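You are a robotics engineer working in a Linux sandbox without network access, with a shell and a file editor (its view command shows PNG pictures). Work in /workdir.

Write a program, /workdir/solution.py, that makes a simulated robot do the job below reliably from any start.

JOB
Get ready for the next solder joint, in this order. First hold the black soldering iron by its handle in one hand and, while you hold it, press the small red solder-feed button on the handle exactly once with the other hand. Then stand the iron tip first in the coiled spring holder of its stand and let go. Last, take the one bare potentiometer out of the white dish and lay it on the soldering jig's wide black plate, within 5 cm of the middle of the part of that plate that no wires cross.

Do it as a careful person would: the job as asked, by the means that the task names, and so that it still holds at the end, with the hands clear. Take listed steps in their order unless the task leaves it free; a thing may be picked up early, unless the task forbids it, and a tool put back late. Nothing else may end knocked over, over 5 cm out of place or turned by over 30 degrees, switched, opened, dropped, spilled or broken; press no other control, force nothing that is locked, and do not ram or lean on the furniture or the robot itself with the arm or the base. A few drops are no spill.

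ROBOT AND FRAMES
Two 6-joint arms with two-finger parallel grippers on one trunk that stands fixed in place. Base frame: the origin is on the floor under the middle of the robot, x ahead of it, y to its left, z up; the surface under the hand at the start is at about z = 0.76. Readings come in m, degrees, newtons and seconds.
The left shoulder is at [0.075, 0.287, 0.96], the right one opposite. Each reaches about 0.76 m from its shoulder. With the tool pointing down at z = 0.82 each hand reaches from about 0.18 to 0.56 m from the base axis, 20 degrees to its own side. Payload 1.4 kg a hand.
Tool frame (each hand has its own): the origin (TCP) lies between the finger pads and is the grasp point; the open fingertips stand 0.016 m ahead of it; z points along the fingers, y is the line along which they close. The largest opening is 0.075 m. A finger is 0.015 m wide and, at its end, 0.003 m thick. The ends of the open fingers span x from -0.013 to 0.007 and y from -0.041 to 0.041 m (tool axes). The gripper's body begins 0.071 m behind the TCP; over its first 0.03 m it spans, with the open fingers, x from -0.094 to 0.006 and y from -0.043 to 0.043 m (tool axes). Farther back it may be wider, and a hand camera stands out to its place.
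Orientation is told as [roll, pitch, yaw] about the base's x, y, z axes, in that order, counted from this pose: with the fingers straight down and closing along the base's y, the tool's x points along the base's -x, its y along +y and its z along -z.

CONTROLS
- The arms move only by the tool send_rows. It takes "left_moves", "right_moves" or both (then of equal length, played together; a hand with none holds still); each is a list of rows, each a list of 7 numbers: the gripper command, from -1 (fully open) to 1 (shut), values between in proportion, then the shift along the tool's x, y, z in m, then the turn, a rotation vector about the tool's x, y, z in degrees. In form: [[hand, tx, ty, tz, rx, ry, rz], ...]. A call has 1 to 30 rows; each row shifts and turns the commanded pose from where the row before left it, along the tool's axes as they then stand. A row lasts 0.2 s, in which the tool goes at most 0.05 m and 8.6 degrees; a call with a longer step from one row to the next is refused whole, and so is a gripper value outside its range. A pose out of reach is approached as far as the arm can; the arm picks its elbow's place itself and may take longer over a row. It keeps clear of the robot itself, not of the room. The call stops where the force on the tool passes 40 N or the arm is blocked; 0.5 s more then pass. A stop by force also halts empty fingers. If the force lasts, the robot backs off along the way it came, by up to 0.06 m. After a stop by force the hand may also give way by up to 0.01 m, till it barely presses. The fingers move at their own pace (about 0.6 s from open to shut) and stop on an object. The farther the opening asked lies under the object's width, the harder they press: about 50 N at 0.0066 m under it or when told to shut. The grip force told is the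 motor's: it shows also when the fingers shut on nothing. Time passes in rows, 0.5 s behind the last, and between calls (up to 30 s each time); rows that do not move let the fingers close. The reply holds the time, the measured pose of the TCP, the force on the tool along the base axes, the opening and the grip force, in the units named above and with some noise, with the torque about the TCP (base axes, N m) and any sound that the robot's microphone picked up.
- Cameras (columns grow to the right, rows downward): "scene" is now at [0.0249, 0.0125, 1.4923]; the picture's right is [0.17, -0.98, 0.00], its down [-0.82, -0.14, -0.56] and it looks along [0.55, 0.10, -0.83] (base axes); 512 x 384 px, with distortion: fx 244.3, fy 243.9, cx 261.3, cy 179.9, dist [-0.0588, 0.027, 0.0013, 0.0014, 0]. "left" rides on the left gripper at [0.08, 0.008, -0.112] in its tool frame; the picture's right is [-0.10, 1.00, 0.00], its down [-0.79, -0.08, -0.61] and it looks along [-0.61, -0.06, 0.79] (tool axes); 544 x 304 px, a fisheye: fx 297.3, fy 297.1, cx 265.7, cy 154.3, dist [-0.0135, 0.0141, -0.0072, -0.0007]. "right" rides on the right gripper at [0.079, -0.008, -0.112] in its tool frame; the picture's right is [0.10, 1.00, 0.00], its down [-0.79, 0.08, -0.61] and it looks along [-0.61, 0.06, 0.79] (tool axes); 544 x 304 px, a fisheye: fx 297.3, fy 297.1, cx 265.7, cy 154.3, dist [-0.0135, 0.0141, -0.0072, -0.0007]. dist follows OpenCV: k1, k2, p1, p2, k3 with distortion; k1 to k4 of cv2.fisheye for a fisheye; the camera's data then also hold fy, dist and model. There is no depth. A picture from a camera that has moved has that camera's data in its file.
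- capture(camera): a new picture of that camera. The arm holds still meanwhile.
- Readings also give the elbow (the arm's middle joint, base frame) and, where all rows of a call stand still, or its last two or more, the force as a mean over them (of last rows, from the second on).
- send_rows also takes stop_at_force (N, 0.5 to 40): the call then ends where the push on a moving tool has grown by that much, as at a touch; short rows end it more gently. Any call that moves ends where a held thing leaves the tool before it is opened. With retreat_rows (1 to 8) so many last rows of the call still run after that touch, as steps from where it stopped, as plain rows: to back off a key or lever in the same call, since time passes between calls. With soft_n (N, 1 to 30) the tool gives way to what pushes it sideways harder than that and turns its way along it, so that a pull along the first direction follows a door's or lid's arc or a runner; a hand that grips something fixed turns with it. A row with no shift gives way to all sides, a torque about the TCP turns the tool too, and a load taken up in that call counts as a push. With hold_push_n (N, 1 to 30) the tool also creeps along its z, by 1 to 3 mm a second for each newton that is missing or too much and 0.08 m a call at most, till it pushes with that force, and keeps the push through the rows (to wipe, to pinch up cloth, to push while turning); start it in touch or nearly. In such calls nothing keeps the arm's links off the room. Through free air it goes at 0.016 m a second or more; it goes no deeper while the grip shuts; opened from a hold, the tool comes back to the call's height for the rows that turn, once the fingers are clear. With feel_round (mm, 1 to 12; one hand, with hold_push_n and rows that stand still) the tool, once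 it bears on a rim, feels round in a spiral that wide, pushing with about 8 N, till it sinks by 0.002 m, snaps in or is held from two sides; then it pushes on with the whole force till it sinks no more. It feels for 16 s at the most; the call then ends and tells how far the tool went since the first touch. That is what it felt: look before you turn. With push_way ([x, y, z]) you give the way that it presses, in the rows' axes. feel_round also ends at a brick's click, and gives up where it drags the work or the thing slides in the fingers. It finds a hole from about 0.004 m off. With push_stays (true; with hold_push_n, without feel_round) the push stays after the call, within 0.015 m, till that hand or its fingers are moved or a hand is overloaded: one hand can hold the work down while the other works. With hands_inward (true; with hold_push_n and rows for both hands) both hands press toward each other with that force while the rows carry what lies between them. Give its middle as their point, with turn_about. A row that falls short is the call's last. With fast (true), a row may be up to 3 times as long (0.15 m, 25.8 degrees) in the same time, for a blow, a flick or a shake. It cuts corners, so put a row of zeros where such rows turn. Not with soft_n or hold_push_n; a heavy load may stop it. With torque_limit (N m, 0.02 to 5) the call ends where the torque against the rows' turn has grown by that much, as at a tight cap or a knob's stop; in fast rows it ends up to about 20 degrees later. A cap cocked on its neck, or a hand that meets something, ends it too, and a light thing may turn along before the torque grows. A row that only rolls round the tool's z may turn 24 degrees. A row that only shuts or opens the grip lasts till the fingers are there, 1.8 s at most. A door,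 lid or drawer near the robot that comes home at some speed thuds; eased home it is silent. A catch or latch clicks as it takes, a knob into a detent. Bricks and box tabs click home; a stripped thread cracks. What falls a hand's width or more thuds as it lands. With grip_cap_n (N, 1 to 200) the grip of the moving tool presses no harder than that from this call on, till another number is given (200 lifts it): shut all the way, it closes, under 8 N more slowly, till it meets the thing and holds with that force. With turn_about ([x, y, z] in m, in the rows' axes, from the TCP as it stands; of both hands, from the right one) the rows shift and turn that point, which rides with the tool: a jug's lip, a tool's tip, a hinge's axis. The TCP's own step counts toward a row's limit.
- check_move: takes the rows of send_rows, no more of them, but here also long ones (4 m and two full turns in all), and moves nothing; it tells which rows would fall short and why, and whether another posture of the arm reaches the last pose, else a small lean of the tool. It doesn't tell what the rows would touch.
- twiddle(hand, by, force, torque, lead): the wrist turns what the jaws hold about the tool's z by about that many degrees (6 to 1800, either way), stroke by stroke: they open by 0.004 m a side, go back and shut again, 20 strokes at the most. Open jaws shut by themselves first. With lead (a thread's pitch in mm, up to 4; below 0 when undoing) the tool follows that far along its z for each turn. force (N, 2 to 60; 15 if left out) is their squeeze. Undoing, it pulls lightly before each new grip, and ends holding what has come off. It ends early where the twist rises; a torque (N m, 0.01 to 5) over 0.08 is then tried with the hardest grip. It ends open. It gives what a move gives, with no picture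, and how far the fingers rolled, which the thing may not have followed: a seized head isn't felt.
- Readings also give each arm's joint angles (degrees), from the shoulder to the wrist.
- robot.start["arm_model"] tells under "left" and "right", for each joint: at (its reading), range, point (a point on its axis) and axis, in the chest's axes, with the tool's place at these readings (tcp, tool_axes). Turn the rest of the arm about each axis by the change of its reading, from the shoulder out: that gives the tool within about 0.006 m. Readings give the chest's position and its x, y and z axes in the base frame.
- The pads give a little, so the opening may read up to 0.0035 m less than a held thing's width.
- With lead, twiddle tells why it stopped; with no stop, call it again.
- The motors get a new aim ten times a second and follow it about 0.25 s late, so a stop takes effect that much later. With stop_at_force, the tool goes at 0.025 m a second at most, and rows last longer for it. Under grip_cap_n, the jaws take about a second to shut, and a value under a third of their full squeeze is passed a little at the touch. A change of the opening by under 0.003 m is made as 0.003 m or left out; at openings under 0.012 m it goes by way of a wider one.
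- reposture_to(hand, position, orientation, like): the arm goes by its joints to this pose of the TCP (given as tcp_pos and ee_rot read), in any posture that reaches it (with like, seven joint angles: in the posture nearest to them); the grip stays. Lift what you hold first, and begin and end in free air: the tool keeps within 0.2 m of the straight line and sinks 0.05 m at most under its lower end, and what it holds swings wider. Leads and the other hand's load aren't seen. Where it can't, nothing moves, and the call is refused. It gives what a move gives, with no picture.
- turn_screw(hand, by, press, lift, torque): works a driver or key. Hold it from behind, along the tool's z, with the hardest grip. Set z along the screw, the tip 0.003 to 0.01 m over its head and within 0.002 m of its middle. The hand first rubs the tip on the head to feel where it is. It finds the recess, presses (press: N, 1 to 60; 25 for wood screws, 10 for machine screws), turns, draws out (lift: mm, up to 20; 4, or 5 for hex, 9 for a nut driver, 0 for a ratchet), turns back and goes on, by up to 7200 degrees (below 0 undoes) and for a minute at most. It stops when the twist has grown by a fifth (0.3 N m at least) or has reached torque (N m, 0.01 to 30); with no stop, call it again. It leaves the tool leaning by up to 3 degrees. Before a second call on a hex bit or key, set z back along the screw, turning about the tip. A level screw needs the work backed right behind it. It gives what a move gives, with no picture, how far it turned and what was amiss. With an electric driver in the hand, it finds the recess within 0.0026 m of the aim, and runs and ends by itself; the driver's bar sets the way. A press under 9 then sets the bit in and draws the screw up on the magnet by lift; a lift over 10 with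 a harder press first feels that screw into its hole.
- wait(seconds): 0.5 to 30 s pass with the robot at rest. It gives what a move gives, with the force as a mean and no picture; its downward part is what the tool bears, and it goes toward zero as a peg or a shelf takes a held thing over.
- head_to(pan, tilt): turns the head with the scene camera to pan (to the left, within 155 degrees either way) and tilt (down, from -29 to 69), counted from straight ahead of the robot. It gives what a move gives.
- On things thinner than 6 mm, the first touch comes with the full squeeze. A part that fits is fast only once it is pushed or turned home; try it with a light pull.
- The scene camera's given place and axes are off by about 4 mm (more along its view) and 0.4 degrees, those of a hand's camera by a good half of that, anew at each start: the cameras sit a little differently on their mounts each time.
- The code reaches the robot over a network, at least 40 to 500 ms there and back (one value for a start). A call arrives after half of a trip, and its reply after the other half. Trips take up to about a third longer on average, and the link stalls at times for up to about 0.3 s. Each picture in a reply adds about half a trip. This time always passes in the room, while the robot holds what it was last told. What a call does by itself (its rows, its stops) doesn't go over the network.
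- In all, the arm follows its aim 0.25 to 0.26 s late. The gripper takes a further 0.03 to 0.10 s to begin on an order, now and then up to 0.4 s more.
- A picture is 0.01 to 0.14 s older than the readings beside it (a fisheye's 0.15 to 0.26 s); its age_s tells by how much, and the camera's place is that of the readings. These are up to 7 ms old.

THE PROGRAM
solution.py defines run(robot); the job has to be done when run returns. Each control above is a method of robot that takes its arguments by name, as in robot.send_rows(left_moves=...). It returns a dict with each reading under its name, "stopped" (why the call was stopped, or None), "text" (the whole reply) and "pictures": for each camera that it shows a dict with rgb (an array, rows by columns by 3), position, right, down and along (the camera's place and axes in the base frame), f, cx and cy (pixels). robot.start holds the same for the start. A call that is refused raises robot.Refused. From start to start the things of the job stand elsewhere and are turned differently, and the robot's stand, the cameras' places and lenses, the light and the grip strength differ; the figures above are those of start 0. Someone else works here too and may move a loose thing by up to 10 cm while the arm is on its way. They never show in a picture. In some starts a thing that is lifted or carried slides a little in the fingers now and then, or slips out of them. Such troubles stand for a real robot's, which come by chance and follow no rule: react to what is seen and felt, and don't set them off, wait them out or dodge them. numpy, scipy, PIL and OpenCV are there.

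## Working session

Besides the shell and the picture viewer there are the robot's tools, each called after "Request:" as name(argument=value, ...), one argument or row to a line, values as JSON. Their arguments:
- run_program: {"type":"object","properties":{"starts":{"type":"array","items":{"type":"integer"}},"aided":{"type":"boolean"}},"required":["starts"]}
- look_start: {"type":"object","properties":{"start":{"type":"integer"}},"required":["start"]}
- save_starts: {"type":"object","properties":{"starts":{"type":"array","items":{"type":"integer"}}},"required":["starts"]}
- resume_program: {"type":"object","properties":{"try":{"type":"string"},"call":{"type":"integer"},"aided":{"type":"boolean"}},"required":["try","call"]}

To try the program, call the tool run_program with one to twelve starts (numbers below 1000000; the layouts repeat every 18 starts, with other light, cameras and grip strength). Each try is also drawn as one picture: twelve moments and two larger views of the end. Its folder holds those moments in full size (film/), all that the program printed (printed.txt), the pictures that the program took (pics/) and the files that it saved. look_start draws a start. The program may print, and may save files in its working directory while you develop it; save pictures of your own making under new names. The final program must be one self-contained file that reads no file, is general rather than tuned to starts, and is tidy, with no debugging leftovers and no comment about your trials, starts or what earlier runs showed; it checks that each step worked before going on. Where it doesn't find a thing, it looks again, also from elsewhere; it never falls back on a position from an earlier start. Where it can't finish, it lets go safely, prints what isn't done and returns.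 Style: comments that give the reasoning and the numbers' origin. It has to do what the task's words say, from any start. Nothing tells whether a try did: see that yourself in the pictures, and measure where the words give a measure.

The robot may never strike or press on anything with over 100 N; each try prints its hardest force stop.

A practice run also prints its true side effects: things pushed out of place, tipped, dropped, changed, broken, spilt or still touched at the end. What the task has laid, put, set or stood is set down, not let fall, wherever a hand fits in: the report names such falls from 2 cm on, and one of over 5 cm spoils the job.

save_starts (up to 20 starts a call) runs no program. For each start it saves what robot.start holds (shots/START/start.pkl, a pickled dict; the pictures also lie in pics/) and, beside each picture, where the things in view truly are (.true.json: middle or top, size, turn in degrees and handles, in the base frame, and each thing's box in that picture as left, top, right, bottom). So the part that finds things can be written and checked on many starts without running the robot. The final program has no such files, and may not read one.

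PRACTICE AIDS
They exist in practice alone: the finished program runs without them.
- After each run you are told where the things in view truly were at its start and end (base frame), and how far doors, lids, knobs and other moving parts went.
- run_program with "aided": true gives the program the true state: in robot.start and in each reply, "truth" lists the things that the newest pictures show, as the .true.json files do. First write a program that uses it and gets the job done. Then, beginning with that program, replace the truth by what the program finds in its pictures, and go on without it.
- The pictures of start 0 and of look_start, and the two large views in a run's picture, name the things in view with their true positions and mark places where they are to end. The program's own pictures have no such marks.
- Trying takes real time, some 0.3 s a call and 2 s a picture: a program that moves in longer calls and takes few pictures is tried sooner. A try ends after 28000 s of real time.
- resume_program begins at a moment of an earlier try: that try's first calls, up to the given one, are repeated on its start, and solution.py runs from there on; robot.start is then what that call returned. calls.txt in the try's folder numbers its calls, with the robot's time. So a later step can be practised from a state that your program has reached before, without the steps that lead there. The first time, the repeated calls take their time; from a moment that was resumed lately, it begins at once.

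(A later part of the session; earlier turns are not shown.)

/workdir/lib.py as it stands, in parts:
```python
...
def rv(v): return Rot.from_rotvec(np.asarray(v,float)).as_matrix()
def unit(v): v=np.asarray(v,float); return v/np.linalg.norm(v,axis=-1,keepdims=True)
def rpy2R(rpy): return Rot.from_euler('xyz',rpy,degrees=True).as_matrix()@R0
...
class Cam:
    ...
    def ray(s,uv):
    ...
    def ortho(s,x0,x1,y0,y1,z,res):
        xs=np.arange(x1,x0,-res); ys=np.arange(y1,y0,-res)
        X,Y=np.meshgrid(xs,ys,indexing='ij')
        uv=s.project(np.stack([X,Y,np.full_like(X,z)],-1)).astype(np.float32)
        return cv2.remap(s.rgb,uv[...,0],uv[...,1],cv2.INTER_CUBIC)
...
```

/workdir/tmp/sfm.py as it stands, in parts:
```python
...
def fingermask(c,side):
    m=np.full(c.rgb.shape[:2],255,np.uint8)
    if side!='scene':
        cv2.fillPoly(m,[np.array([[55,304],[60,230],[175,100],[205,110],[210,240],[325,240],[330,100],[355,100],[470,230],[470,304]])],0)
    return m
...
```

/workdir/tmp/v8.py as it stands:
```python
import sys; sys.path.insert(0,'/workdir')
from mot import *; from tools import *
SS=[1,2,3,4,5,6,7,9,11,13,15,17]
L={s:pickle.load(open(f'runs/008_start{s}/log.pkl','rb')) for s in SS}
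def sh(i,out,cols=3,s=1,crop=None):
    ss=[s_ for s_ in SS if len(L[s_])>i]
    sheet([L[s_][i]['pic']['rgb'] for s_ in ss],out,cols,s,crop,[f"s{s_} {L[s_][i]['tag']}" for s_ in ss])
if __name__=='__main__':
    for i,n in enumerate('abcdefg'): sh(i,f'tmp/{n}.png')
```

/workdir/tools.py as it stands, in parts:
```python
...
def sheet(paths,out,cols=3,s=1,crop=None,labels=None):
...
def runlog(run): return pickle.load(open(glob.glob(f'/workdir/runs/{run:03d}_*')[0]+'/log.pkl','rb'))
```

Request:
run_program(
  starts=[15,6],
  aided=true,
)

```text
start 15: the program ran to its end; ended at 42 s after 31 calls; force stops 0; side effects: none; picture: runs/009_start15/film.png
truly, at the start (base frame, m): soldering iron middle [0.369, -0.223, 0.771], turned 99.0 degrees; solder feed button middle [0.373, -0.222, 0.782], slid to -0.0 (shut 0.0, open 0.002); spring holder top [0.564, -0.116, 0.777], turned -90.0 degrees; jig-held potentiometer middle [0.52, 0.286, 0.773], turned -90.0 degrees; black jig plate top [0.38, 0.095, 0.779], turned -95.0 degrees; short paper sheet middle [0.387, -0.158, 0.76], its own corners [[0.311, -0.076, 0.76], [0.297, -0.216, 0.76], [0.461, -0.234, 0.76], [0.479, -0.106, 0.76]], 100% lying open; jig-held potentiometer middle [0.345, 0.048, 0.772], turned -95.0 degrees; potentiometer shaft middle [0.344, 0.036, 0.77], turned to 150.0 degrees (shut 0.0, open 300.0); jig-held potentiometer middle [0.361, 0.046, 0.772], turned -95.0 degrees; potentiometer shaft middle [0.36, 0.034, 0.77], turned to 150.0 degrees (shut 0.0, open 300.0); jig-held potentiometer middle [0.376, 0.045, 0.772], turned -95.0 degrees; potentiometer shaft middle [0.375, 0.033, 0.77], turned to 150.0 degrees (shut 0.0, open 300.0); pen cap middle [0.457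, -0.152, 0.763], turned 94.0 degrees; jig-held potentiometer middle [0.392, 0.044, 0.772], turned -95.0 degrees; potentiometer shaft middle [0.391, 0.031, 0.77], turned to 150.0 degrees (shut 0.0, open 300.0); packing tape roll middle [0.513, -0.224, 0.797], turned -90.0 degrees
truly, at the end (base frame, m): soldering iron middle [0.369, -0.223, 0.771], turned 99.0 degrees; solder feed button middle [0.373, -0.222, 0.782], slid to -0.0 (shut 0.0, open 0.002); spring holder top [0.564, -0.116, 0.777], turned -90.0 degrees; jig-held potentiometer middle [0.52, 0.286, 0.773], turned -90.0 degrees; black jig plate top [0.38, 0.095, 0.779], turned -95.0 degrees; potentiometer shaft middle [0.5, 0.022, 0.771], turned to 150.0 degrees (shut 0.0, open 300.0); wired potentiometer middle [0.501, 0.035, 0.772], turned -95.0 degrees; potentiometer shaft middle [0.484, 0.024, 0.771], turned to 150.0 degrees (shut 0.0, open 300.0); tip sponge middle [0.536, -0.067, 0.769]; wired potentiometer middle [0.485, 0.036, 0.772], turned -95.0 degrees; potentiometer shaft middle [0.469, 0.025, 0.771], turned to 150.0 degrees (shut 0.0, open 300.0); lead wire middle [0.501, 0.069, 0.78], turned to -0.0 degrees (shut 0.0, open 100.0); wired potentiometer middle [0.47, 0.038, 0.772], turned -95.0 degrees; lead wire middle [0.485, 0.07, 0.78], turned to -0.7 degrees (shut 0.0, open 100.0); rubber band middle [0.543, 0.023, 0.762]; potentiometer shaft middle [0.453, 0.027, 0.771], turned to 150.0 degrees (shut 0.0, open 300.0)
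truly, parts that move: solder feed button slides from 0 (shut) to 2 (open) mm: -0 at the start, -0 to -0 on the way, -0 at the end; potentiometer shaft turns from 0 (shut) to 300 (open) degrees: 150 at the start, 150 to 150 on the way, 150 at the end; potentiometer shaft turns from 0 (shut) to 300 (open) degrees: 150 at the start, 150 to 150 on the way, 150 at the end; potentiometer shaft turns from 0 (shut) to 300 (open) degrees: 150 at the start, 150 to 150 on the way, 150 at the end; potentiometer shaft turns from 0 (shut) to 300 (open) degrees: 150 at the start, 150 to 150 on the way, 150 at the end; potentiometer shaft turns from 0 (shut) to 300 (open) degrees: 150 at the start, 150 to 150 on the way, 150 at the end; lead plug turns from 0 (shut) to 100 (open) degrees: -0.1 at the start, -0.1 to -0.1 on the way, -0.1 at the end; lead wire turns from 0 (shut) to 100 (open) degrees: -0 at the start, -0 to -0 on the way, -0 at the end
a left 6.5 [0.5239, -0.0073, 0.9388] [-0.3, -34.5, -74.7] F [-2.0, 0.5, 0.6] gap 0.075 0.0 q [29.2, 55.2, 0.0, 35.5, 63.7, 66.0, -40.0]
 left 8.6 [0.5252, -0.0079, 0.9389] [0.1, -34.8, -74.8] F [5.1, -2.5, 2.6] gap 0.075 0.1 q [29.2, 55.2, 0.0, 35.6, 63.2, 66.0, -40.0]
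 left 11.8 [0.5252, -0.0077, 0.9387] [0.0, -34.8, -74.8] F [4.1, -2.2, 2.0] gap 0.075 0.1 q [29.2, 55.2, 0.0, 35.7, 63.2, 66.0, -40.0]
m left 13.7 [0.5349, -0.0072, 0.9319] [-0.8, -34.1, -74.3] F [0.0, -1.2, 0.7] gap 0.075 0.1 q [28.6, 65.2, 0.0, 17.5, 72.6, 65.7, -40.5]
 left 16.1 [0.537, -0.008, 0.9252] [-0.9, -34.0, -74.2] F [3.4, -3.4, -1.3] gap 0.075 0.1 q [28.6, 66.2, 0.0, 17.0, 72.2, 65.7, -40.5]
 left 19.2 [0.5362, -0.0075, 0.923] [-1.3, -33.7, -74.0] F [2.8, -3.1, -0.9] gap 0.075 0.0 q [28.6, 66.2, 0.0, 17.5, 72.1, 65.7, -40.5]
m left 21.2 [0.5074, -0.0077, 0.9497] [2.0, -36.8, -76.2] F [10.7, -5.7, 2.8] gap 0.075 0.1 q [30.0, 44.8, 0.0, 52.9, 53.5, 65.9, -39.2]
 left 23.4 [0.5019, -0.0058, 0.9524] [1.8, -36.7, -76.2] F [-10.0, 6.1, -2.8] gap 0.075 0.1 q [30.2, 43.3, 0.0, 54.9, 53.3, 65.9, -39.2]
 left 26.6 [0.5032, -0.0065, 0.9549] [2.2, -37.0, -76.5] F [-9.4, 5.0, -3.2] gap 0.075 0.1 q [30.2, 43.3, 0.0, 54.4, 53.3, 65.9, -39.2]
m left 28.6 [0.5159, -0.0102, 0.9532] [-1.3, -33.7, -74.2] F [-9.5, 3.5, -2.7] gap 0.075 0.1 q [29.9, 57.9, 0.0, 26.7, 70.7, 66.2, -39.4]
 left 30.8 [0.5187, -0.0118, 0.9479] [-1.3, -33.7, -74.2] F [9.4, -5.0, 2.9] gap 0.075 0.1 q [29.9, 59.2, 0.0, 25.4, 70.8, 66.2, -39.4]
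 left 34.0 [0.5177, -0.0113, 0.9458] [-1.7, -33.4, -74.0] F [8.0, -4.6, 1.6] gap 0.075 0.1 q [29.9, 59.2, 0.0, 25.9, 70.8, 66.2, -39.4]
m left 35.9 [0.5278, -0.0086, 0.9528] [1.9, -36.3, -75.5] F [-11.8, 4.2, -3.4] gap 0.075 0.1 q [29.1, 53.3, 0.0, 36.7, 61.8, 66.1, -39.6]
 left 38.1 [0.5264, -0.0075, 0.9547] [1.9, -36.2, -75.5] F [-10.7, 5.3, -4.7] gap 0.075 0.0 q [29.1, 52.6, 0.0, 37.4, 61.8, 66.1, -39.7]
 left 41.3 [0.5266, -0.0074, 0.9549] [1.9, -36.3, -75.5] F [-9.6, 4.4, -3.3] gap 0.075 0.0 q [29.1, 52.7, 0.0, 37.4, 61.8, 66.1, -39.7]

start 6: the program ran to its end; ended at 26 s after 31 calls; force stops 0; side effects: none; picture: runs/009_start6/film.png
truly, at the start (base frame, m): soldering iron middle [0.297, -0.317, 0.771], turned 70.0 degrees; solder feed button middle [0.3, -0.318, 0.782], slid to -0.0 (shut 0.0, open 0.002); spring holder top [0.514, -0.216, 0.777], turned -90.0 degrees; jig-held potentiometer middle [0.47, 0.186, 0.773], turned -90.0 degrees; black jig plate top [0.33, -0.005, 0.779], turned -95.0 degrees; jig-held potentiometer middle [0.295, -0.052, 0.772], turned -95.0 degrees; jig-held potentiometer middle [0.311, -0.054, 0.772], turned -95.0 degrees; short paper sheet middle [0.337, -0.258, 0.76], its own corners [[0.261, -0.176, 0.76], [0.247, -0.316, 0.761], [0.411, -0.334, 0.76], [0.429, -0.206, 0.76]], 100% lying open; potentiometer shaft middle [0.294, -0.064, 0.77], turned to 150.0 degrees (shut 0.0, open 300.0); jig-held potentiometer middle [0.326, -0.055, 0.772], turned -95.0 degrees; lead plug middle [0.327, 0.056, 0.763], turned to -0.1 degrees (shut 0.0, open 100.0); potentiometer shaft middle [0.31, -0.066, 0.77], turned to 150.0 degrees (shut 0.0, open 300.0); jig-held potentiometer middle [0.342, -0.056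, 0.772], turned -95.0 degrees; potentiometer shaft middle [0.325, -0.067, 0.77], turned to 150.0 degrees (shut 0.0, open 300.0); lead wire middle [0.324, 0.08, 0.762], turned to 0.0 degrees (shut 0.0, open 100.0); soldering jig middle [0.369, -0.054, 0.77], turned -95.0 degrees
truly, at the end (base frame, m): soldering iron middle [0.297, -0.317, 0.771], turned 70.0 degrees; solder feed button middle [0.3, -0.318, 0.782], slid to -0.0 (shut 0.0, open 0.002); spring holder top [0.514, -0.216, 0.777], turned -90.0 degrees; black jig plate top [0.33, -0.005, 0.779], turned -95.0 degrees; potentiometer shaft middle [0.45, -0.077, 0.771], turned to 150.0 degrees (shut 0.0, open 300.0); wired potentiometer middle [0.451, -0.065, 0.772], turned -95.0 degrees; potentiometer shaft middle [0.434, -0.076, 0.771], turned to 150.0 degrees (shut 0.0, open 300.0); wired potentiometer middle [0.435, -0.064, 0.772], turned -95.0 degrees; potentiometer shaft middle [0.419, -0.075, 0.771], turned to 150.0 degrees (shut 0.0, open 300.0); lead wire middle [0.451, -0.031, 0.78], turned to -0.0 degrees (shut 0.0, open 100.0); wired potentiometer middle [0.42, -0.062, 0.772], turned -95.0 degrees; lead wire middle [0.435, -0.03, 0.78], turned to -0.7 degrees (shut 0.0, open 100.0); potentiometer shaft middle [0.403, -0.073, 0.771], turned to 150.0 degrees (shut 0.0, open 300.0); rubber band middle [0.493, -0.077, 0.762]; lead wire middle [0.419, -0.029, 0.78], turned to -0.7 degrees (shut 0.0, open 100.0); wired potentiometer middle [0.404, -0.061, 0.772], turned -95.0 degrees
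truly, parts that move: solder feed button slides from 0 (shut) to 2 (open) mm: -0 at the start, -0 to -0 on the way, -0 at the end; potentiometer shaft turns from 0 (shut) to 300 (open) degrees: 150 at the start, 150 to 150 on the way, 150 at the end; lead plug turns from 0 (shut) to 100 (open) degrees: -0.1 at the start, -0.1 to -0.1 on the way, -0.1 at the end; potentiometer shaft turns from 0 (shut) to 300 (open) degrees: 150 at the start, 150 to 150 on the way, 150 at the end; potentiometer shaft turns from 0 (shut) to 300 (open) degrees: 150 at the start, 150 to 150 on the way, 150 at the end; lead wire turns from 0 (shut) to 100 (open) degrees: 0 at the start, 0 to 0 on the way, 0 at the end; potentiometer shaft turns from 0 (shut) to 300 (open) degrees: 150 at the start, 150 to 150 on the way, 150 at the end; lead wire turns from 0 (shut) to 100 (open) degrees: -0 at the start, -0 to -0 on the way, -0 at the end
a left 5.7 [0.4581, -0.1179, 0.9411] [0.6, -35.4, -65.4] F [-11.3, 10.1, -3.7] gap 0.075 0.0 q [44.4, 52.8, 0.0, 40.9, 52.5, 78.6, -17.3]
 left 6.8 [0.4583, -0.118, 0.9415] [0.6, -35.5, -65.3] F [-6.8, 4.9, -2.4] gap 0.075 0.0 q [44.4, 52.8, 0.0, 40.9, 52.5, 78.6, -17.3]
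 left 9.0 [0.4585, -0.1179, 0.9415] [0.6, -35.5, -65.3] F [-6.1, 5.2, -1.8] gap 0.075 0.0 q [44.4, 52.8, 0.0, 40.8, 52.5, 78.6, -17.3]
m left 9.8 [0.4812, -0.1203, 0.9458] [1.2, -36.5, -65.6] F [-4.0, 4.8, -0.5] gap 0.075 0.1 q [42.9, 63.9, 0.0, 18.9, 62.5, 77.8, -18.5]
 left 11.0 [0.4792, -0.1181, 0.9423] [0.8, -35.6, -65.3] F [-5.4, 3.7, 0.3] gap 0.075 0.0 q [42.9, 64.0, 0.0, 19.2, 63.0, 77.9, -18.5]
 left 13.2 [0.4744, -0.1137, 0.9264] [-0.5, -33.1, -64.6] F [-17.4, 14.8, -6.9] gap 0.075 0.1 q [42.9, 64.0, 0.0, 21.9, 63.1, 77.9, -18.5]
m left 14.2 [0.4375, -0.1205, 0.9431] [0.3, -36.3, -65.4] F [10.3, -8.7, 2.2] gap 0.075 0.1 q [46.1, 46.5, 0.0, 52.1, 46.5, 79.0, -15.8]
 left 15.4 [0.4387, -0.1218, 0.9433] [0.4, -36.5, -65.5] F [8.7, -8.0, 2.8] gap 0.075 0.1 q [46.1, 46.8, 0.0, 51.7, 46.5, 79.0, -15.8]
 left 17.5 [0.4375, -0.1209, 0.9408] [0.2, -36.1, -65.4] F [8.9, -8.4, 2.6] gap 0.075 0.1 q [46.1, 46.8, 0.0, 52.1, 46.5, 79.0, -15.8]
m left 18.6 [0.4559, -0.1201, 0.9755] [1.5, -37.1, -65.9] F [-9.2, 8.4, -5.3] gap 0.075 0.1 q [44.8, 52.9, 0.0, 33.5, 58.0, 78.9, -17.0]
 left 19.8 [0.4557, -0.12, 0.9764] [1.5, -37.1, -65.9] F [-7.0, 6.0, -3.8] gap 0.075 0.1 q [44.8, 52.9, 0.0, 33.3, 58.1, 78.9, -17.0]
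 left 21.9 [0.4559, -0.12, 0.9766] [1.5, -37.1, -65.8] F [-7.5, 6.3, -2.7] gap 0.075 0.1 q [44.8, 52.9, 0.0, 33.3, 58.1, 78.9, -17.0]
m left 23.0 [0.4583, -0.1164, 0.9354] [0.4, -34.5, -65.1] F [-4.6, 3.8, -3.5] gap 0.075 0.0 q [44.3, 53.7, 0.0, 40.3, 53.2, 78.8, -17.4]
 left 24.2 [0.4583, -0.1166, 0.9357] [0.4, -34.5, -65.1] F [0.9, -2.0, -0.5] gap 0.075 0.1 q [44.3, 53.6, 0.0, 40.3, 53.2, 78.7, -17.3]
 left 26.3 [0.4584, -0.1165, 0.9358] [0.4, -34.5, -65.1] F [-0.1, -1.7, -0.5] gap 0.075 0.1 q [44.3, 53.6, 0.0, 40.3, 53.2, 78.7, -17.3]
```

```bash
cd /workdir; cat > tmp/play2.py <<'E'
import sys; sys.path.insert(0,'/workdir'); sys.path.insert(0,'/workdir/tmp')
from mot import *; from tools import *
from sfm import fingermask
sift=cv2.SIFT_create(contrastThreshold=0.01)
def F(c):
    g=cv2.cvtColor(c.rgb,cv2.COLOR_RGB2GRAY); g=(255*(g/255.)**0.6).astype(np.uint8)
    k,d=sift.detectAndCompute(g,fingermask(c,'left')); return np.array([p.pt for p in k]),d
np.set_printoptions(precision=2)
for s in (15,6):
    L=pickle.load(open(f'runs/009_start{s}/log.pkl','rb'))
    C=[Cam(e['pic']) for e in L]
    f=[F(c) for c in C]
    for j in range(len(C)):
        mm=cv2.BFMatcher().knnMatch(f[2][1],f[j][1],k=2)
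        g=np.array([(a.queryIdx,a.trainIdx) for a,b in mm if a.distance<0.7*b.distance])
        a=C[2].ray(f[2][0][g[:,0]]); b=C[j].ray(f[j][0][g[:,1]])
        keep=(a[:,2]<-0.1)
        a,b=a[keep],b[keep]
        X=C[2].p+a*((0.79-C[2].p[2])/a[:,2])[:,None]
        def res(w): return ((b@rv(w).T-unit(X-C[j].p))*300).ravel()
        r=least_squares(res,np.zeros(3),loss='cauchy',f_scale=1)
        print(s,L[j]['tag'],np.degrees(r.x),len(a),L[j]['pic'].get('age_s'),(C[j].p-C[2].p)*1000,L[j]['read']['left_joint angles'])
E
python3 tmp/play2.py
```

```text
15 a0 [-1.64 -1.6   0.46] 161 0.168 [ 1.1 -0.7  2. ] [29.2, 55.2, 0.0, 35.5, 63.7, 66.0, -40.0]
15 a1 [-0.   -0.    0.01] 275 0.196 [ 0.  -0.1  0.2] [29.2, 55.2, 0.0, 35.6, 63.2, 66.0, -40.0]
15 a2 [0. 0. 0.] 690 0.18 [0. 0. 0.] [29.2, 55.2, 0.0, 35.7, 63.2, 66.0, -40.0]
15 m0 [-6.27 -5.5   1.44] 139 0.171 [ 10.1   0.5 -20.5] [28.6, 65.2, 0.0, 17.5, 72.6, 65.7, -40.5]
15 m1 [-1.36 -1.29 -0.38] 179 0.182 [ 12.7  -0.7 -12.1] [28.6, 66.2, 0.0, 17.0, 72.2, 65.7, -40.5]
15 m2 [ 1.08  1.22 -1.24] 156 0.182 [ 12.1  -0.4 -13.6] [28.6, 66.2, 0.0, 17.5, 72.1, 65.7, -40.5]
15 m0 [ 9.62  7.61 -2.61] 69 0.18 [-22.3   2.5  10.3] [30.0, 44.8, 0.0, 52.9, 53.5, 65.9, -39.2]
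15 m1 [12.25 11.85 -2.14] 58 0.198 [-23.8   3.3   9.9] [30.2, 43.3, 0.0, 54.9, 53.3, 65.9, -39.2]
15 m2 [-0.49 -0.62  0.86] 163 0.198 [-22.6   2.6  11.5] [30.2, 43.3, 0.0, 54.4, 53.3, 65.9, -39.2]
15 m0 [-5.6  -8.43  0.53] 126 0.186 [-6.9 -3.4  2.6] [29.9, 57.9, 0.0, 26.7, 70.7, 66.2, -39.4]
15 m1 [ 0.6   0.51 -0.38] 200 0.194 [-5.4 -4.3  9.6] [29.9, 59.2, 0.0, 25.4, 70.8, 66.2, -39.4]
15 m2 [ 0.64  0.53 -0.38] 192 0.191 [-5.4 -4.1  9.7] [29.9, 59.2, 0.0, 25.9, 70.8, 66.2, -39.4]
15 m0 [ 5.24  5.32 -0.8 ] 196 0.181 [-0.3  0.8 20.4] [29.1, 53.3, 0.0, 36.7, 61.8, 66.1, -39.6]
15 m1 [0.04 0.12 0.18] 172 0.189 [-0.8  0.8 12.9] [29.1, 52.6, 0.0, 37.4, 61.8, 66.1, -39.7]
15 m2 [0.04 0.1  0.15] 156 0.183 [-0.6  0.9 13. ] [29.1, 52.7, 0.0, 37.4, 61.8, 66.1, -39.7]
6 a0 [0.09 0.49 0.22] 247 0.185 [-0.1  0.  -0.1] [44.4, 52.8, 0.0, 40.9, 52.5, 78.6, -17.3]
6 a1 [-0.01  0.   -0.01] 324 0.171 [-0.1  0.   0. ] [44.4, 52.8, 0.0, 40.9, 52.5, 78.6, -17.3]
6 a2 [0. 0. 0.] 646 0.193 [0. 0. 0.] [44.4, 52.8, 0.0, 40.8, 52.5, 78.6, -17.3]
6 m0 [2.11 2.91 0.09] 175 0.179 [21.8 -1.6  2.4] [42.9, 63.9, 0.0, 18.9, 62.5, 77.8, -18.5]
6 m1 [ 6.1   5.7  -0.88] 131 0.165 [20.5 -0.2  0.6] [42.9, 64.0, 0.0, 19.2, 63.0, 77.9, -18.5]
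6 m2 [ 0.74  1.24 -0.26] 178 0.188 [17.3  2.8 -9.5] [42.9, 64.0, 0.0, 21.9, 63.1, 77.9, -18.5]
6 m0 [-4.87 -5.26  0.54] 136 0.194 [-20.5  -1.4  -1.9] [46.1, 46.5, 0.0, 52.1, 46.5, 79.0, -15.8]
6 m1 [-6.35 -8.51 -0.04] 94 0.177 [-19.6  -2.6  -0.2] [46.1, 46.8, 0.0, 51.7, 46.5, 79.0, -15.8]
6 m2 [ 0.37 -0.06  0.27] 195 0.166 [-20.3  -2.   -1.8] [46.1, 46.8, 0.0, 52.1, 46.5, 79.0, -15.8]
6 m0 [ 0.71  0.79 -0.22] 159 0.196 [-4.4 -0.6 29.9] [44.8, 52.9, 0.0, 33.5, 58.0, 78.9, -17.0]
6 m1 [ 0.28  0.28 -0.13] 147 0.192 [-3.9 -0.8 31.3] [44.8, 52.9, 0.0, 33.3, 58.1, 78.9, -17.0]
6 m2 [ 0.27  0.31 -0.13] 129 0.181 [-3.7 -0.8 31.4] [44.8, 52.9, 0.0, 33.3, 58.1, 78.9, -17.0]
6 m0 [-0.02  0.15 -0.12] 214 0.174 [-0.1  0.8 -3.8] [44.3, 53.7, 0.0, 40.3, 53.2, 78.8, -17.4]
6 m1 [ 0.05  0.14 -0.12] 230 0.17 [-0.1  0.8 -3.6] [44.3, 53.6, 0.0, 40.3, 53.2, 78.7, -17.3]
6 m2 [ 0.06  0.15 -0.11] 210 0.17 [ 0.   0.9 -3.5] [44.3, 53.6, 0.0, 40.3, 53.2, 78.7, -17.3]
```

```bash
cd /workdir; python3 -c "
import sys; sys.path.insert(0,'/workdir')
from tools import *
L=pickle.load(open('runs/009_start15/log.pkl','rb'))
sheet([L[i]['pic']['rgb'] for i in (3,4,5,6,7,8)],'tmp/a.png',3)
for i in (6,7,8): print({k:v for k,v in L[i]['pic'].items() if k!='rgb'})
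"; cat runs/009_start15/calls.txt | cut -c1-150 | head -20
```

```text
{'position': array([0.4765, 0.1221, 0.9961]), 'right': array([0.979 , 0.1801, 0.0949]), 'down': array([-0.0424, -0.2753,  0.9604]), 'along': array([ 0.1992, -0.9444, -0.2619]), 'f': 297.3, 'cx': 265.7, 'cy': 154.3, 'fy': 297.1, 'dist': array([-0.0135,  0.0141, -0.0072, -0.0007]), 'model': 'fisheye', 'age_s': 0.18}
{'position': array([0.475 , 0.1229, 0.9957]), 'right': array([0.9802, 0.1795, 0.0835]), 'down': array([-0.0299, -0.2827,  0.9587]), 'along': array([ 0.1958, -0.9423, -0.2718]), 'f': 297.3, 'cx': 265.7, 'cy': 154.3, 'fy': 297.1, 'dist': array([-0.0135,  0.0141, -0.0072, -0.0007]), 'model': 'fisheye', 'age_s': 0.198}
{'position': array([0.4762, 0.1222, 0.9973]), 'right': array([0.9795, 0.18  , 0.09  ]), 'down': array([-0.0371, -0.2786,  0.9597]), 'along': array([ 0.1978, -0.9434, -0.2663]), 'f': 297.3, 'cx': 265.7, 'cy': 154.3, 'fy': 297.1, 'dist': array([-0.0135,  0.0141, -0.0072, -0.0007]), 'model': 'fisheye', 'age_s': 0.198}
1 3.1 s send_rows
2 6.5 s send_rows
3 6.9 s capture
4 8.6 s wait
5 9.1 s capture
6 11.8 s wait
7 12.3 s capture
8 13.7 s send_rows
9 14.3 s capture
10 16.1 s wait
11 16.5 s capture
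12 19.2 s wait
13 19.7 s capture
14 21.2 s send_rows
15 21.7 s capture
16 23.4 s wait
17 23.9 s capture
18 26.6 s wait
19 27.1 s capture
20 28.6 s send_rows
```

View /workdir/tmp/a.png

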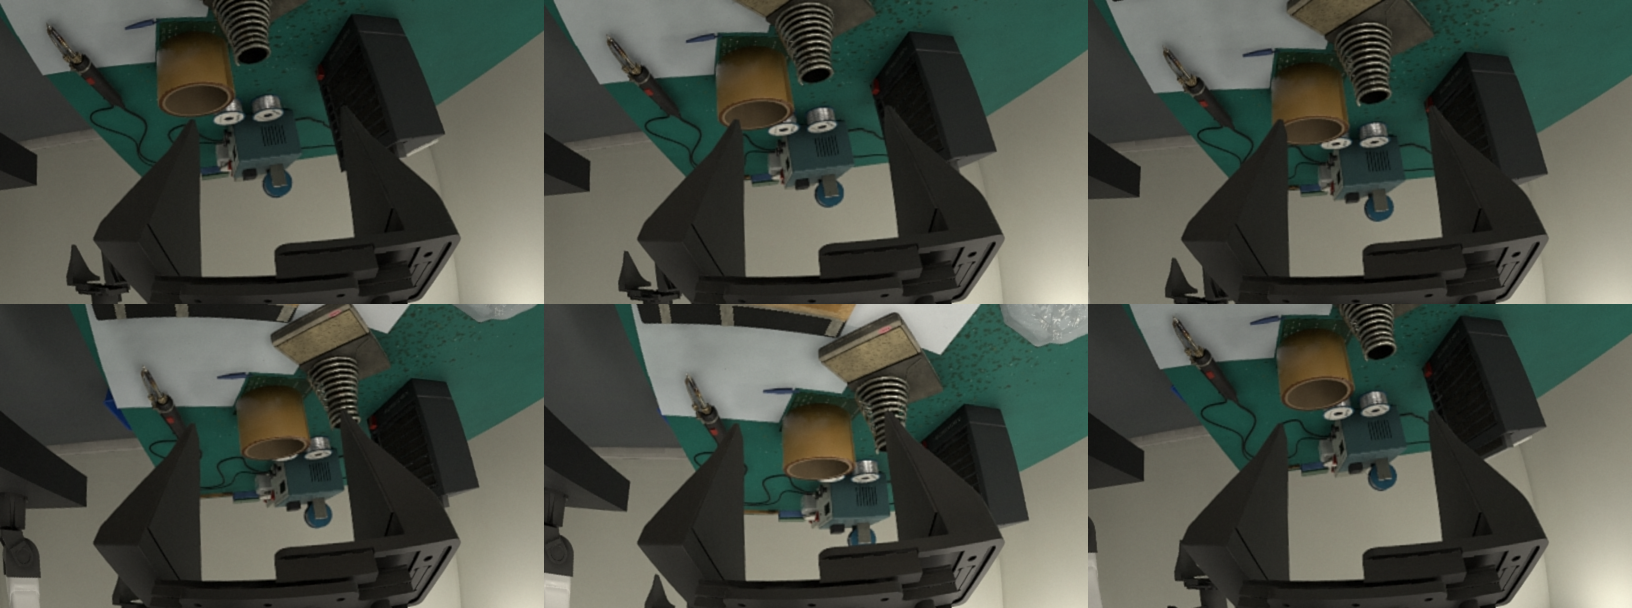

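```bash
cd /workdir
python3 -c "
import sys; sys.path.insert(0,'/workdir')
from tools import *
L=runlog(4);M=runlog(5);N=runlog(6)
ims=[L[7],L[9],L[11],L[12],L[14],M[0],M[1],M[6],M[7]]
sheet([e['pic']['rgb'] for e in ims],'tmp/a.png',3,labels=[e['cam'] for e in ims])
sheet([N[i]['pic']['rgb'] for i in (0,1,4,6)]+[cv2.resize(N[i]['pic']['rgb'][40:192,200:472],None,fx=2,fy=2,interpolation=cv2.INTER_CUBIC) for i in (3,5)],'tmp/b.png',3)
"
```

```text
(no output)
```

View /workdir/tmp/a.png

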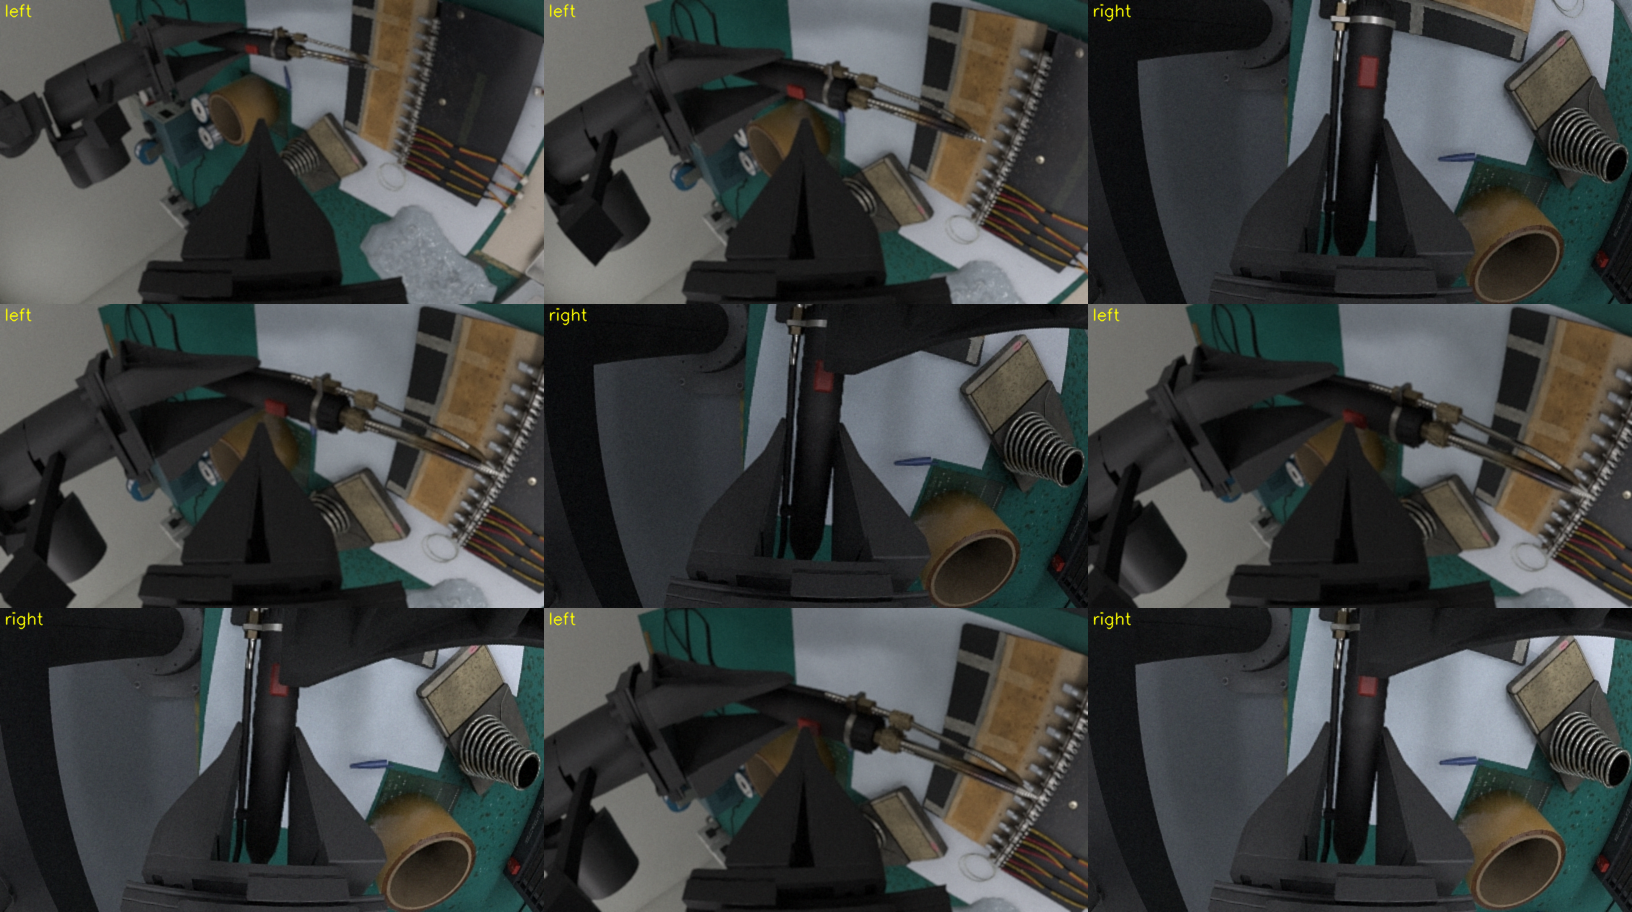

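View /workdir/tmp/b.png

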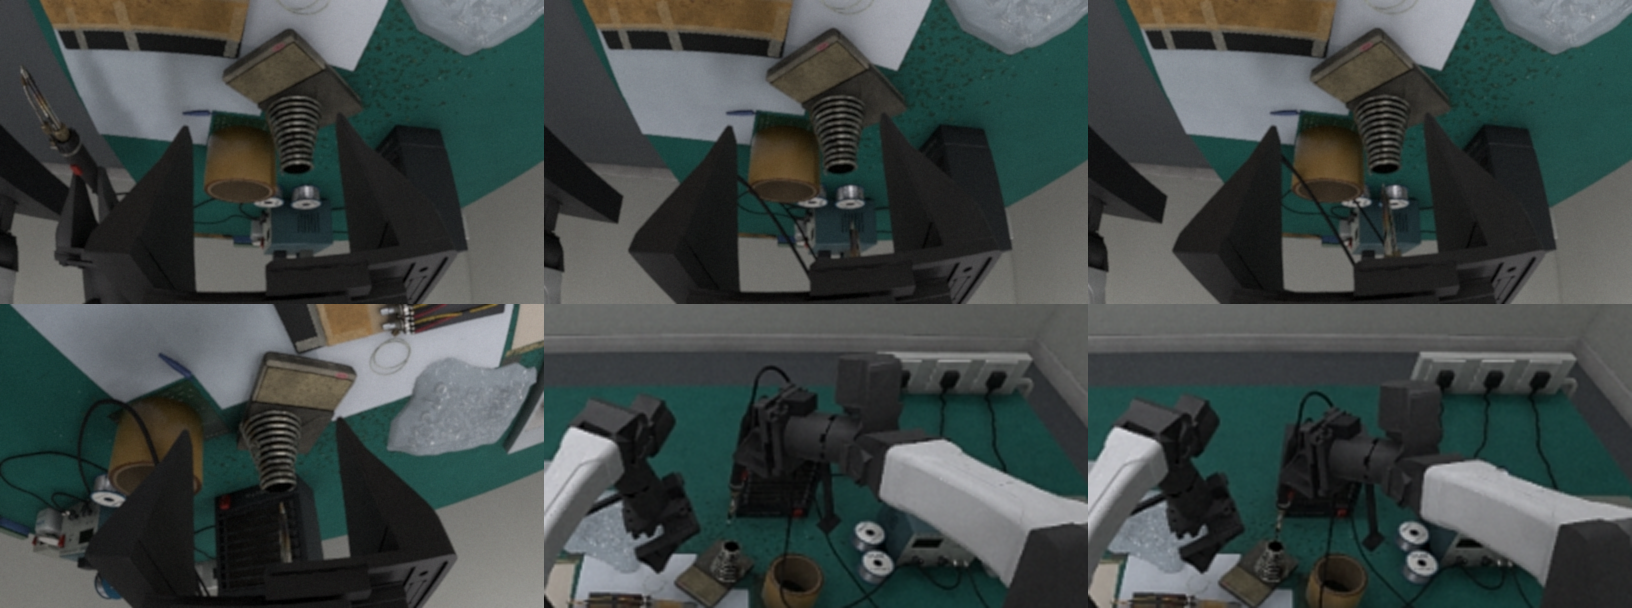

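```bash
cd /workdir
grep -h lean runs/008_start*/printed.txt | cut -c1-90 | paste - -; python3 - <<'E'
import sys; sys.path.insert(0,'/workdir'); sys.path.insert(0,'/workdir/tmp')
from v8 import *
ims=[Cam(L[s][0]['pic']).ortho(0.15,0.8,-0.5,0.55,0.77,0.00135) for s in (1,3,5,13)]
sheet(ims,'tmp/a.png',2)
ims=[cv2.resize(L[s][i]['pic']['rgb'][v-40:v+40,u-40:u+40],None,fx=4,fy=4,interpolation=cv2.INTER_CUBIC) for s,i,u,v in ((7,4,280,115),(4,4,256,90),(1,4,265,100),(7,2,275,130),(1,2,265,130))]
sheet(ims,'tmp/b.png',5)
E
```

```text
lean 0 [ 13.6963  25.3922  98.125   56.4866  90.0059 -76.3042]	lean 0 [ 23.6594  35.8199  97.8686  46.3172  90.0056 -66.3406]
lean 0 [ -8.5877  34.8374  83.5307  61.6494  89.9979 -98.5923]	lean 0 [  1.1252  39.1474  92.1614  48.7075  89.9974 -88.8798]
lean 0 [  6.0034  23.6326 100.6451  55.7229  90.0008 -83.9896]	lean 0 [ 16.676   32.5874 103.2568  44.1532  90.0008 -73.318 ]
lean 0 [ -1.4932  45.8345  64.8932  69.2606  90.0044 -91.4977]	lean 0 [  7.1935  50.5484  71.562   57.8802  90.0046 -82.8104]
lean 0 [ 12.109   35.785   81.9432  62.2667  90.0047 -77.8964]	lean 0 [ 21.0742  45.0614  81.609   53.3267  90.0048 -68.9304]
lean 0 [ 12.0813  35.837   81.8802  62.3016  90.0048 -77.9166]	lean 0 [ 21.045   45.1036  81.5539  53.3634  90.0045 -68.952 ]
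lean 0 [  4.7599  46.3418  64.0037  69.6541  90.0036 -85.2437]	lean 0 [ 13.2492  52.8764  67.2318  59.8892  90.0038 -76.7552]
lean 5 [  4.4162  55.8191  47.0108  72.1755  90.441  -85.6075]	lean 0 [ 11.9667  70.6123  32.9835  76.3754  89.999  -78.0403]
lean 15 [  4.2611  59.4632  41.8471  63.7395  91.2558 -85.9092]	lean 15 [ 11.2802  64.4232  46.7688  53.8598  91.2265 -78.8854]
lean 0 [ 12.1021  35.8504  81.8369  62.3104  89.995  -77.8997]	lean 0 [ 21.0615  45.1174  81.5094  53.3729  89.9951 -68.9395]
lean 5 [ -1.1917  55.3079  48.0757  71.6257  90.4436 -91.2058]	lean 0 [  6.4992  66.2891  41.5403  72.1626  90.0026 -83.4954]
lean 0 [  4.6945  46.3611  64.0266  69.6198  89.9984 -85.3002]	lean 0 [ 13.1856  52.8904  67.2666  59.8483  89.9982 -76.8099]
```

View /workdir/tmp/a.png

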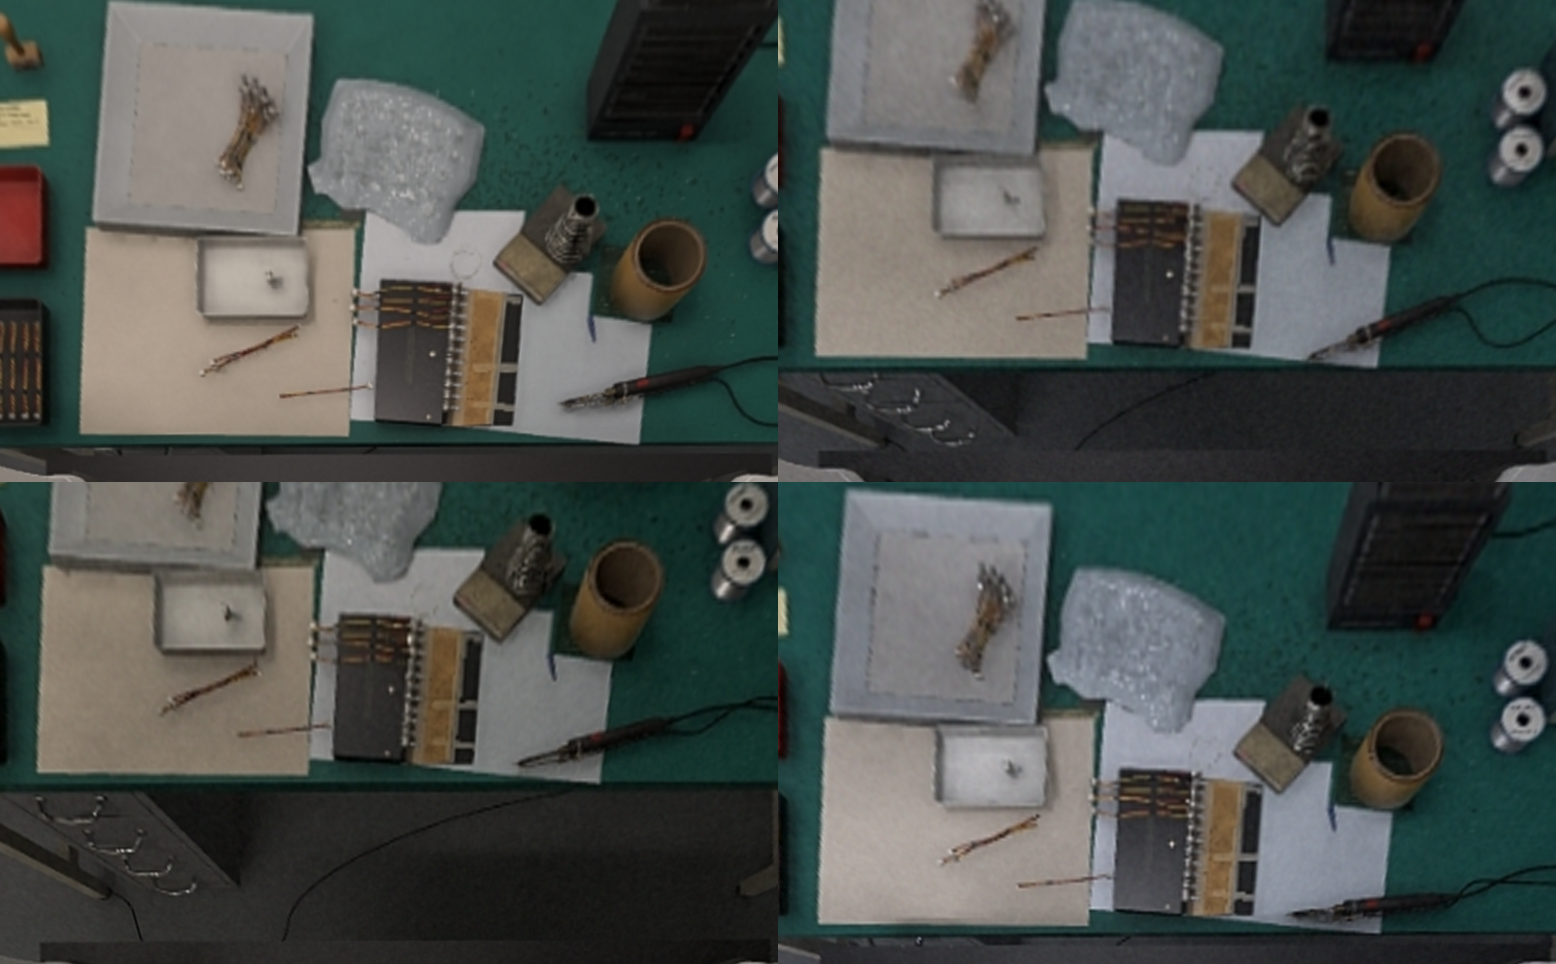

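View /workdir/tmp/b.png

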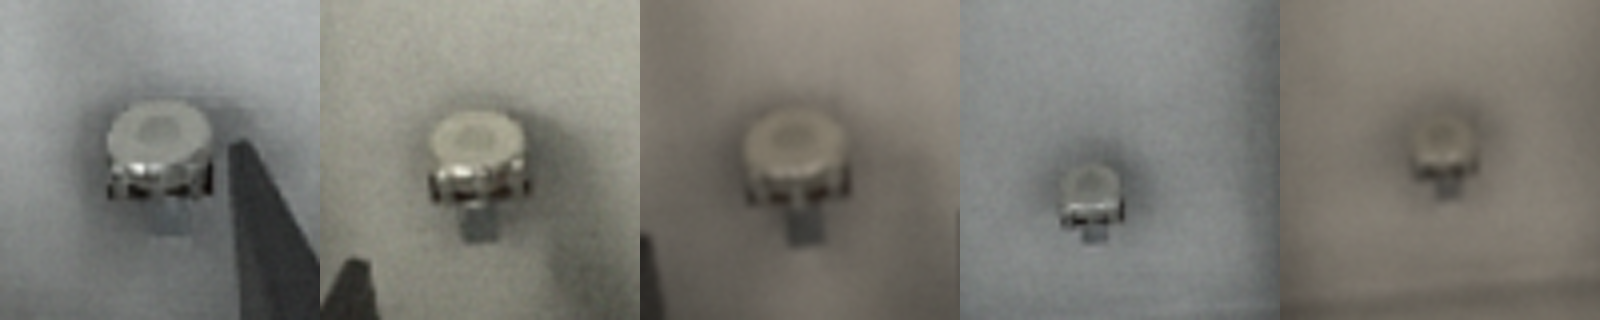

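```bash
cd /workdir; ls runs/009_start15/pics | head -4; python3 - <<'E'
import sys,json; sys.path.insert(0,'/workdir'); sys.path.insert(0,'/workdir/tmp')
from v8 import *
for t in json.load(open('shots/1/pics/000_scene.true.json'))['things'] if isinstance(json.load(open('shots/1/pics/000_scene.true.json')),dict) else json.load(open('shots/1/pics/000_scene.true.json')):
    print({k:v for k,v in t.items() if k not in('box','box_px')})
print([t['name'] for t in L[1][4]['truth']])
for s in SS:
    c=Cam(L[s][0]['pic']); print(s,c.K[0,0],c.p,end=' | ')
for s in (1,4,7):
  for i in (1,5):
    e=L[s][i]; h=e['cam']; c=Cam(e['pic']); p=np.array(e['read'][h+'_tcp_pos']); R=rpy2R(e['read'][h+'_ee_rot'])
    print(s,h,c.K[0,0],c.K[:2,2],R.T@(c.p-p),R.T@c.R[:,2])
E
```

```text
000_left.json
000_left.png
000_right.json
000_right.png
{'name': 'soldering iron', 'centre': [0.269, -0.314, 0.771], 'size': [0.227, 0.029, 0.021], 'yaw': 102.0, 'tilt': 0, 'foot_top_z': [0.76, 0.781], 'handles': [[0.282, -0.352, 0.771]]}
{'name': 'solder feed button', 'centre': [0.273, -0.312, 0.782], 'handles': [[0.273, -0.312, 0.784]], 'moves': 'slides', 'axis': [0.0, 0.0, -1.0], 'now': -0.0, 'shut_open': [0.0, 0.002]}
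{'name': 'spring holder', 'top': [0.464, -0.216, 0.777], 'size': [0.026, 0.026], 'yaw': -90.0}
{'name': 'jig-held potentiometer', 'centre': [0.42, 0.186, 0.773], 'size': [0.014, 0.014, 0.017], 'yaw': -90.0, 'tilt': 16, 'foot_top_z': [0.763, 0.783]}
{'name': 'black jig plate', 'top': [0.28, -0.005, 0.779], 'size': [0.088, 0.1], 'yaw': -95.0}
{'name': 'jig-held potentiometer', 'centre': [0.261, -0.054, 0.772], 'size': [0.014, 0.014, 0.017], 'yaw': -95.0, 'tilt': 3, 'foot_top_z': [0.763, 0.781]}
{'name': 'jig-held potentiometer', 'centre': [0.276, -0.055, 0.772], 'size': [0.014, 0.014, 0.017], 'yaw': -95.0, 'tilt': 3, 'foot_top_z': [0.763, 0.781]}
{'name': 'jig-held potentiometer', 'centre': [0.245, -0.052, 0.772], 'size': [0.014, 0.014, 0.017], 'yaw': -95.0, 'tilt': 3, 'foot_top_z': [0.763, 0.781]}
{'name': 'jig-held potentiometer', 'centre': [0.292, -0.056, 0.772], 'size': [0.014, 0.014, 0.017], 'yaw': -95.0, 'tilt': 3, 'foot_top_z': [0.763, 0.781]}
{'name': 'potentiometer shaft', 'centre': [0.26, -0.066, 0.77], 'handles': [[0.26, -0.067, 0.77]], 'moves': 'turns', 'axis': [0.09, 0.99, 0.05], 'pivot': [0.26, -0.064, 0.77], 'now': 150.0, 'shut_open': [0.0, 300.0]}
{'name': 'potentiometer shaft', 'centre': [0.275, -0.067, 0.77], 'handles': [[0.275, -0.068, 0.77]], 'moves': 'turns', 'axis': [0.09, 0.99, 0.05], 'pivot': [0.276, -0.065, 0.77], 'now': 150.0, 'shut_open': [0.0, 300.0]}
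{'name': 'jig-held potentiometer', 'centre': [0.307, -0.058, 0.772], 'size': [0.014, 0.014, 0.017], 'yaw': -95.0, 'tilt': 3, 'foot_top_z': [0.763, 0.781]}
{'name': 'potentiometer shaft', 'centre': [0.244, -0.064, 0.77], 'handles': [[0.244, -0.065, 0.77]], 'moves': 'turns', 'axis': [0.09, 0.99, 0.05], 'pivot': [0.244, -0.062, 0.77], 'now': 150.0, 'shut_open': [0.0, 300.0]}
{'name': 'potentiometer shaft', 'centre': [0.291, -0.069, 0.77], 'handles': [[0.291, -0.069, 0.77]], 'moves': 'turns', 'axis': [0.09, 0.99, 0.05], 'pivot': [0.291, -0.066, 0.77], 'now': 150.0, 'shut_open': [0.0, 300.0]}
{'name': 'soldering jig', 'centre': [0.319, -0.054, 0.77], 'size': [0.196, 0.199, 0.018], 'yaw': -95.0, 'tilt': 0, 'foot_top_z': [0.76, 0.779]}
{'name': 'lead wire', 'centre': [0.355, -0.028, 0.78], 'moves': 'turns', 'axis': [1.0, 0.01, 0.0], 'pivot': [0.354, -0.057, 0.781], 'now': -0.7, 'shut_open': [0.0, 100.0]}
['soldering iron', 'solder feed button', 'spring holder', 'jig-held potentiometer', 'black jig plate', 'potentiometer shaft', 'weighing dish', 'red wire end', 'yellow wire end', 'wire lead', 'red wire end', 'red wire end', 'yellow wire end', 'wire lead', 'wire lead', 'lead wire']
1 287.4 [ 0.0268 -0.0001  1.4945] | 2 226.8 [0.0268 0.     1.4946] | 3 216.6 [ 0.0267 -0.0001  1.4945] | 4 249.1 [ 0.0269 -0.0001  1.4946] | 5 247.4 [0.0268 0.0001 1.4946] | 6 219.5 [ 0.0267 -0.0001  1.4945] | 7 285.6 [ 0.0268 -0.0001  1.4947] | 9 244.4 [ 0.0268 -0.      1.4946] | 11 287.8 [0.0269 0.     1.4947] | 13 216.8 [0.0269 0.0001 1.4947] | 15 287.5 [ 0.0268 -0.0001  1.4945] | 17 278.4 [ 0.0268 -0.0001  1.4946] | 1 right 297.3 [265.7 154.3] [ 0.0793 -0.0082 -0.1127] [-0.6088  0.059   0.7911]
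1 left 297.3 [265.7 154.3] [ 0.0785  0.008  -0.1119] [-0.6096 -0.0612  0.7904]
4 right 297.3 [265.7 154.3] [ 0.0805 -0.0081 -0.1127] [-0.6097  0.0612  0.7903]
4 left 297.3 [265.7 154.3] [ 0.0771  0.0069 -0.1132] [-0.6128 -0.0605  0.7879]
7 right 297.3 [265.7 154.3] [ 0.0801 -0.0084 -0.1125] [-0.6085  0.0585  0.7914]
7 left 297.3 [265.7 154.3] [ 0.0792  0.0084 -0.1121] [-0.6075 -0.0596  0.7921]
```

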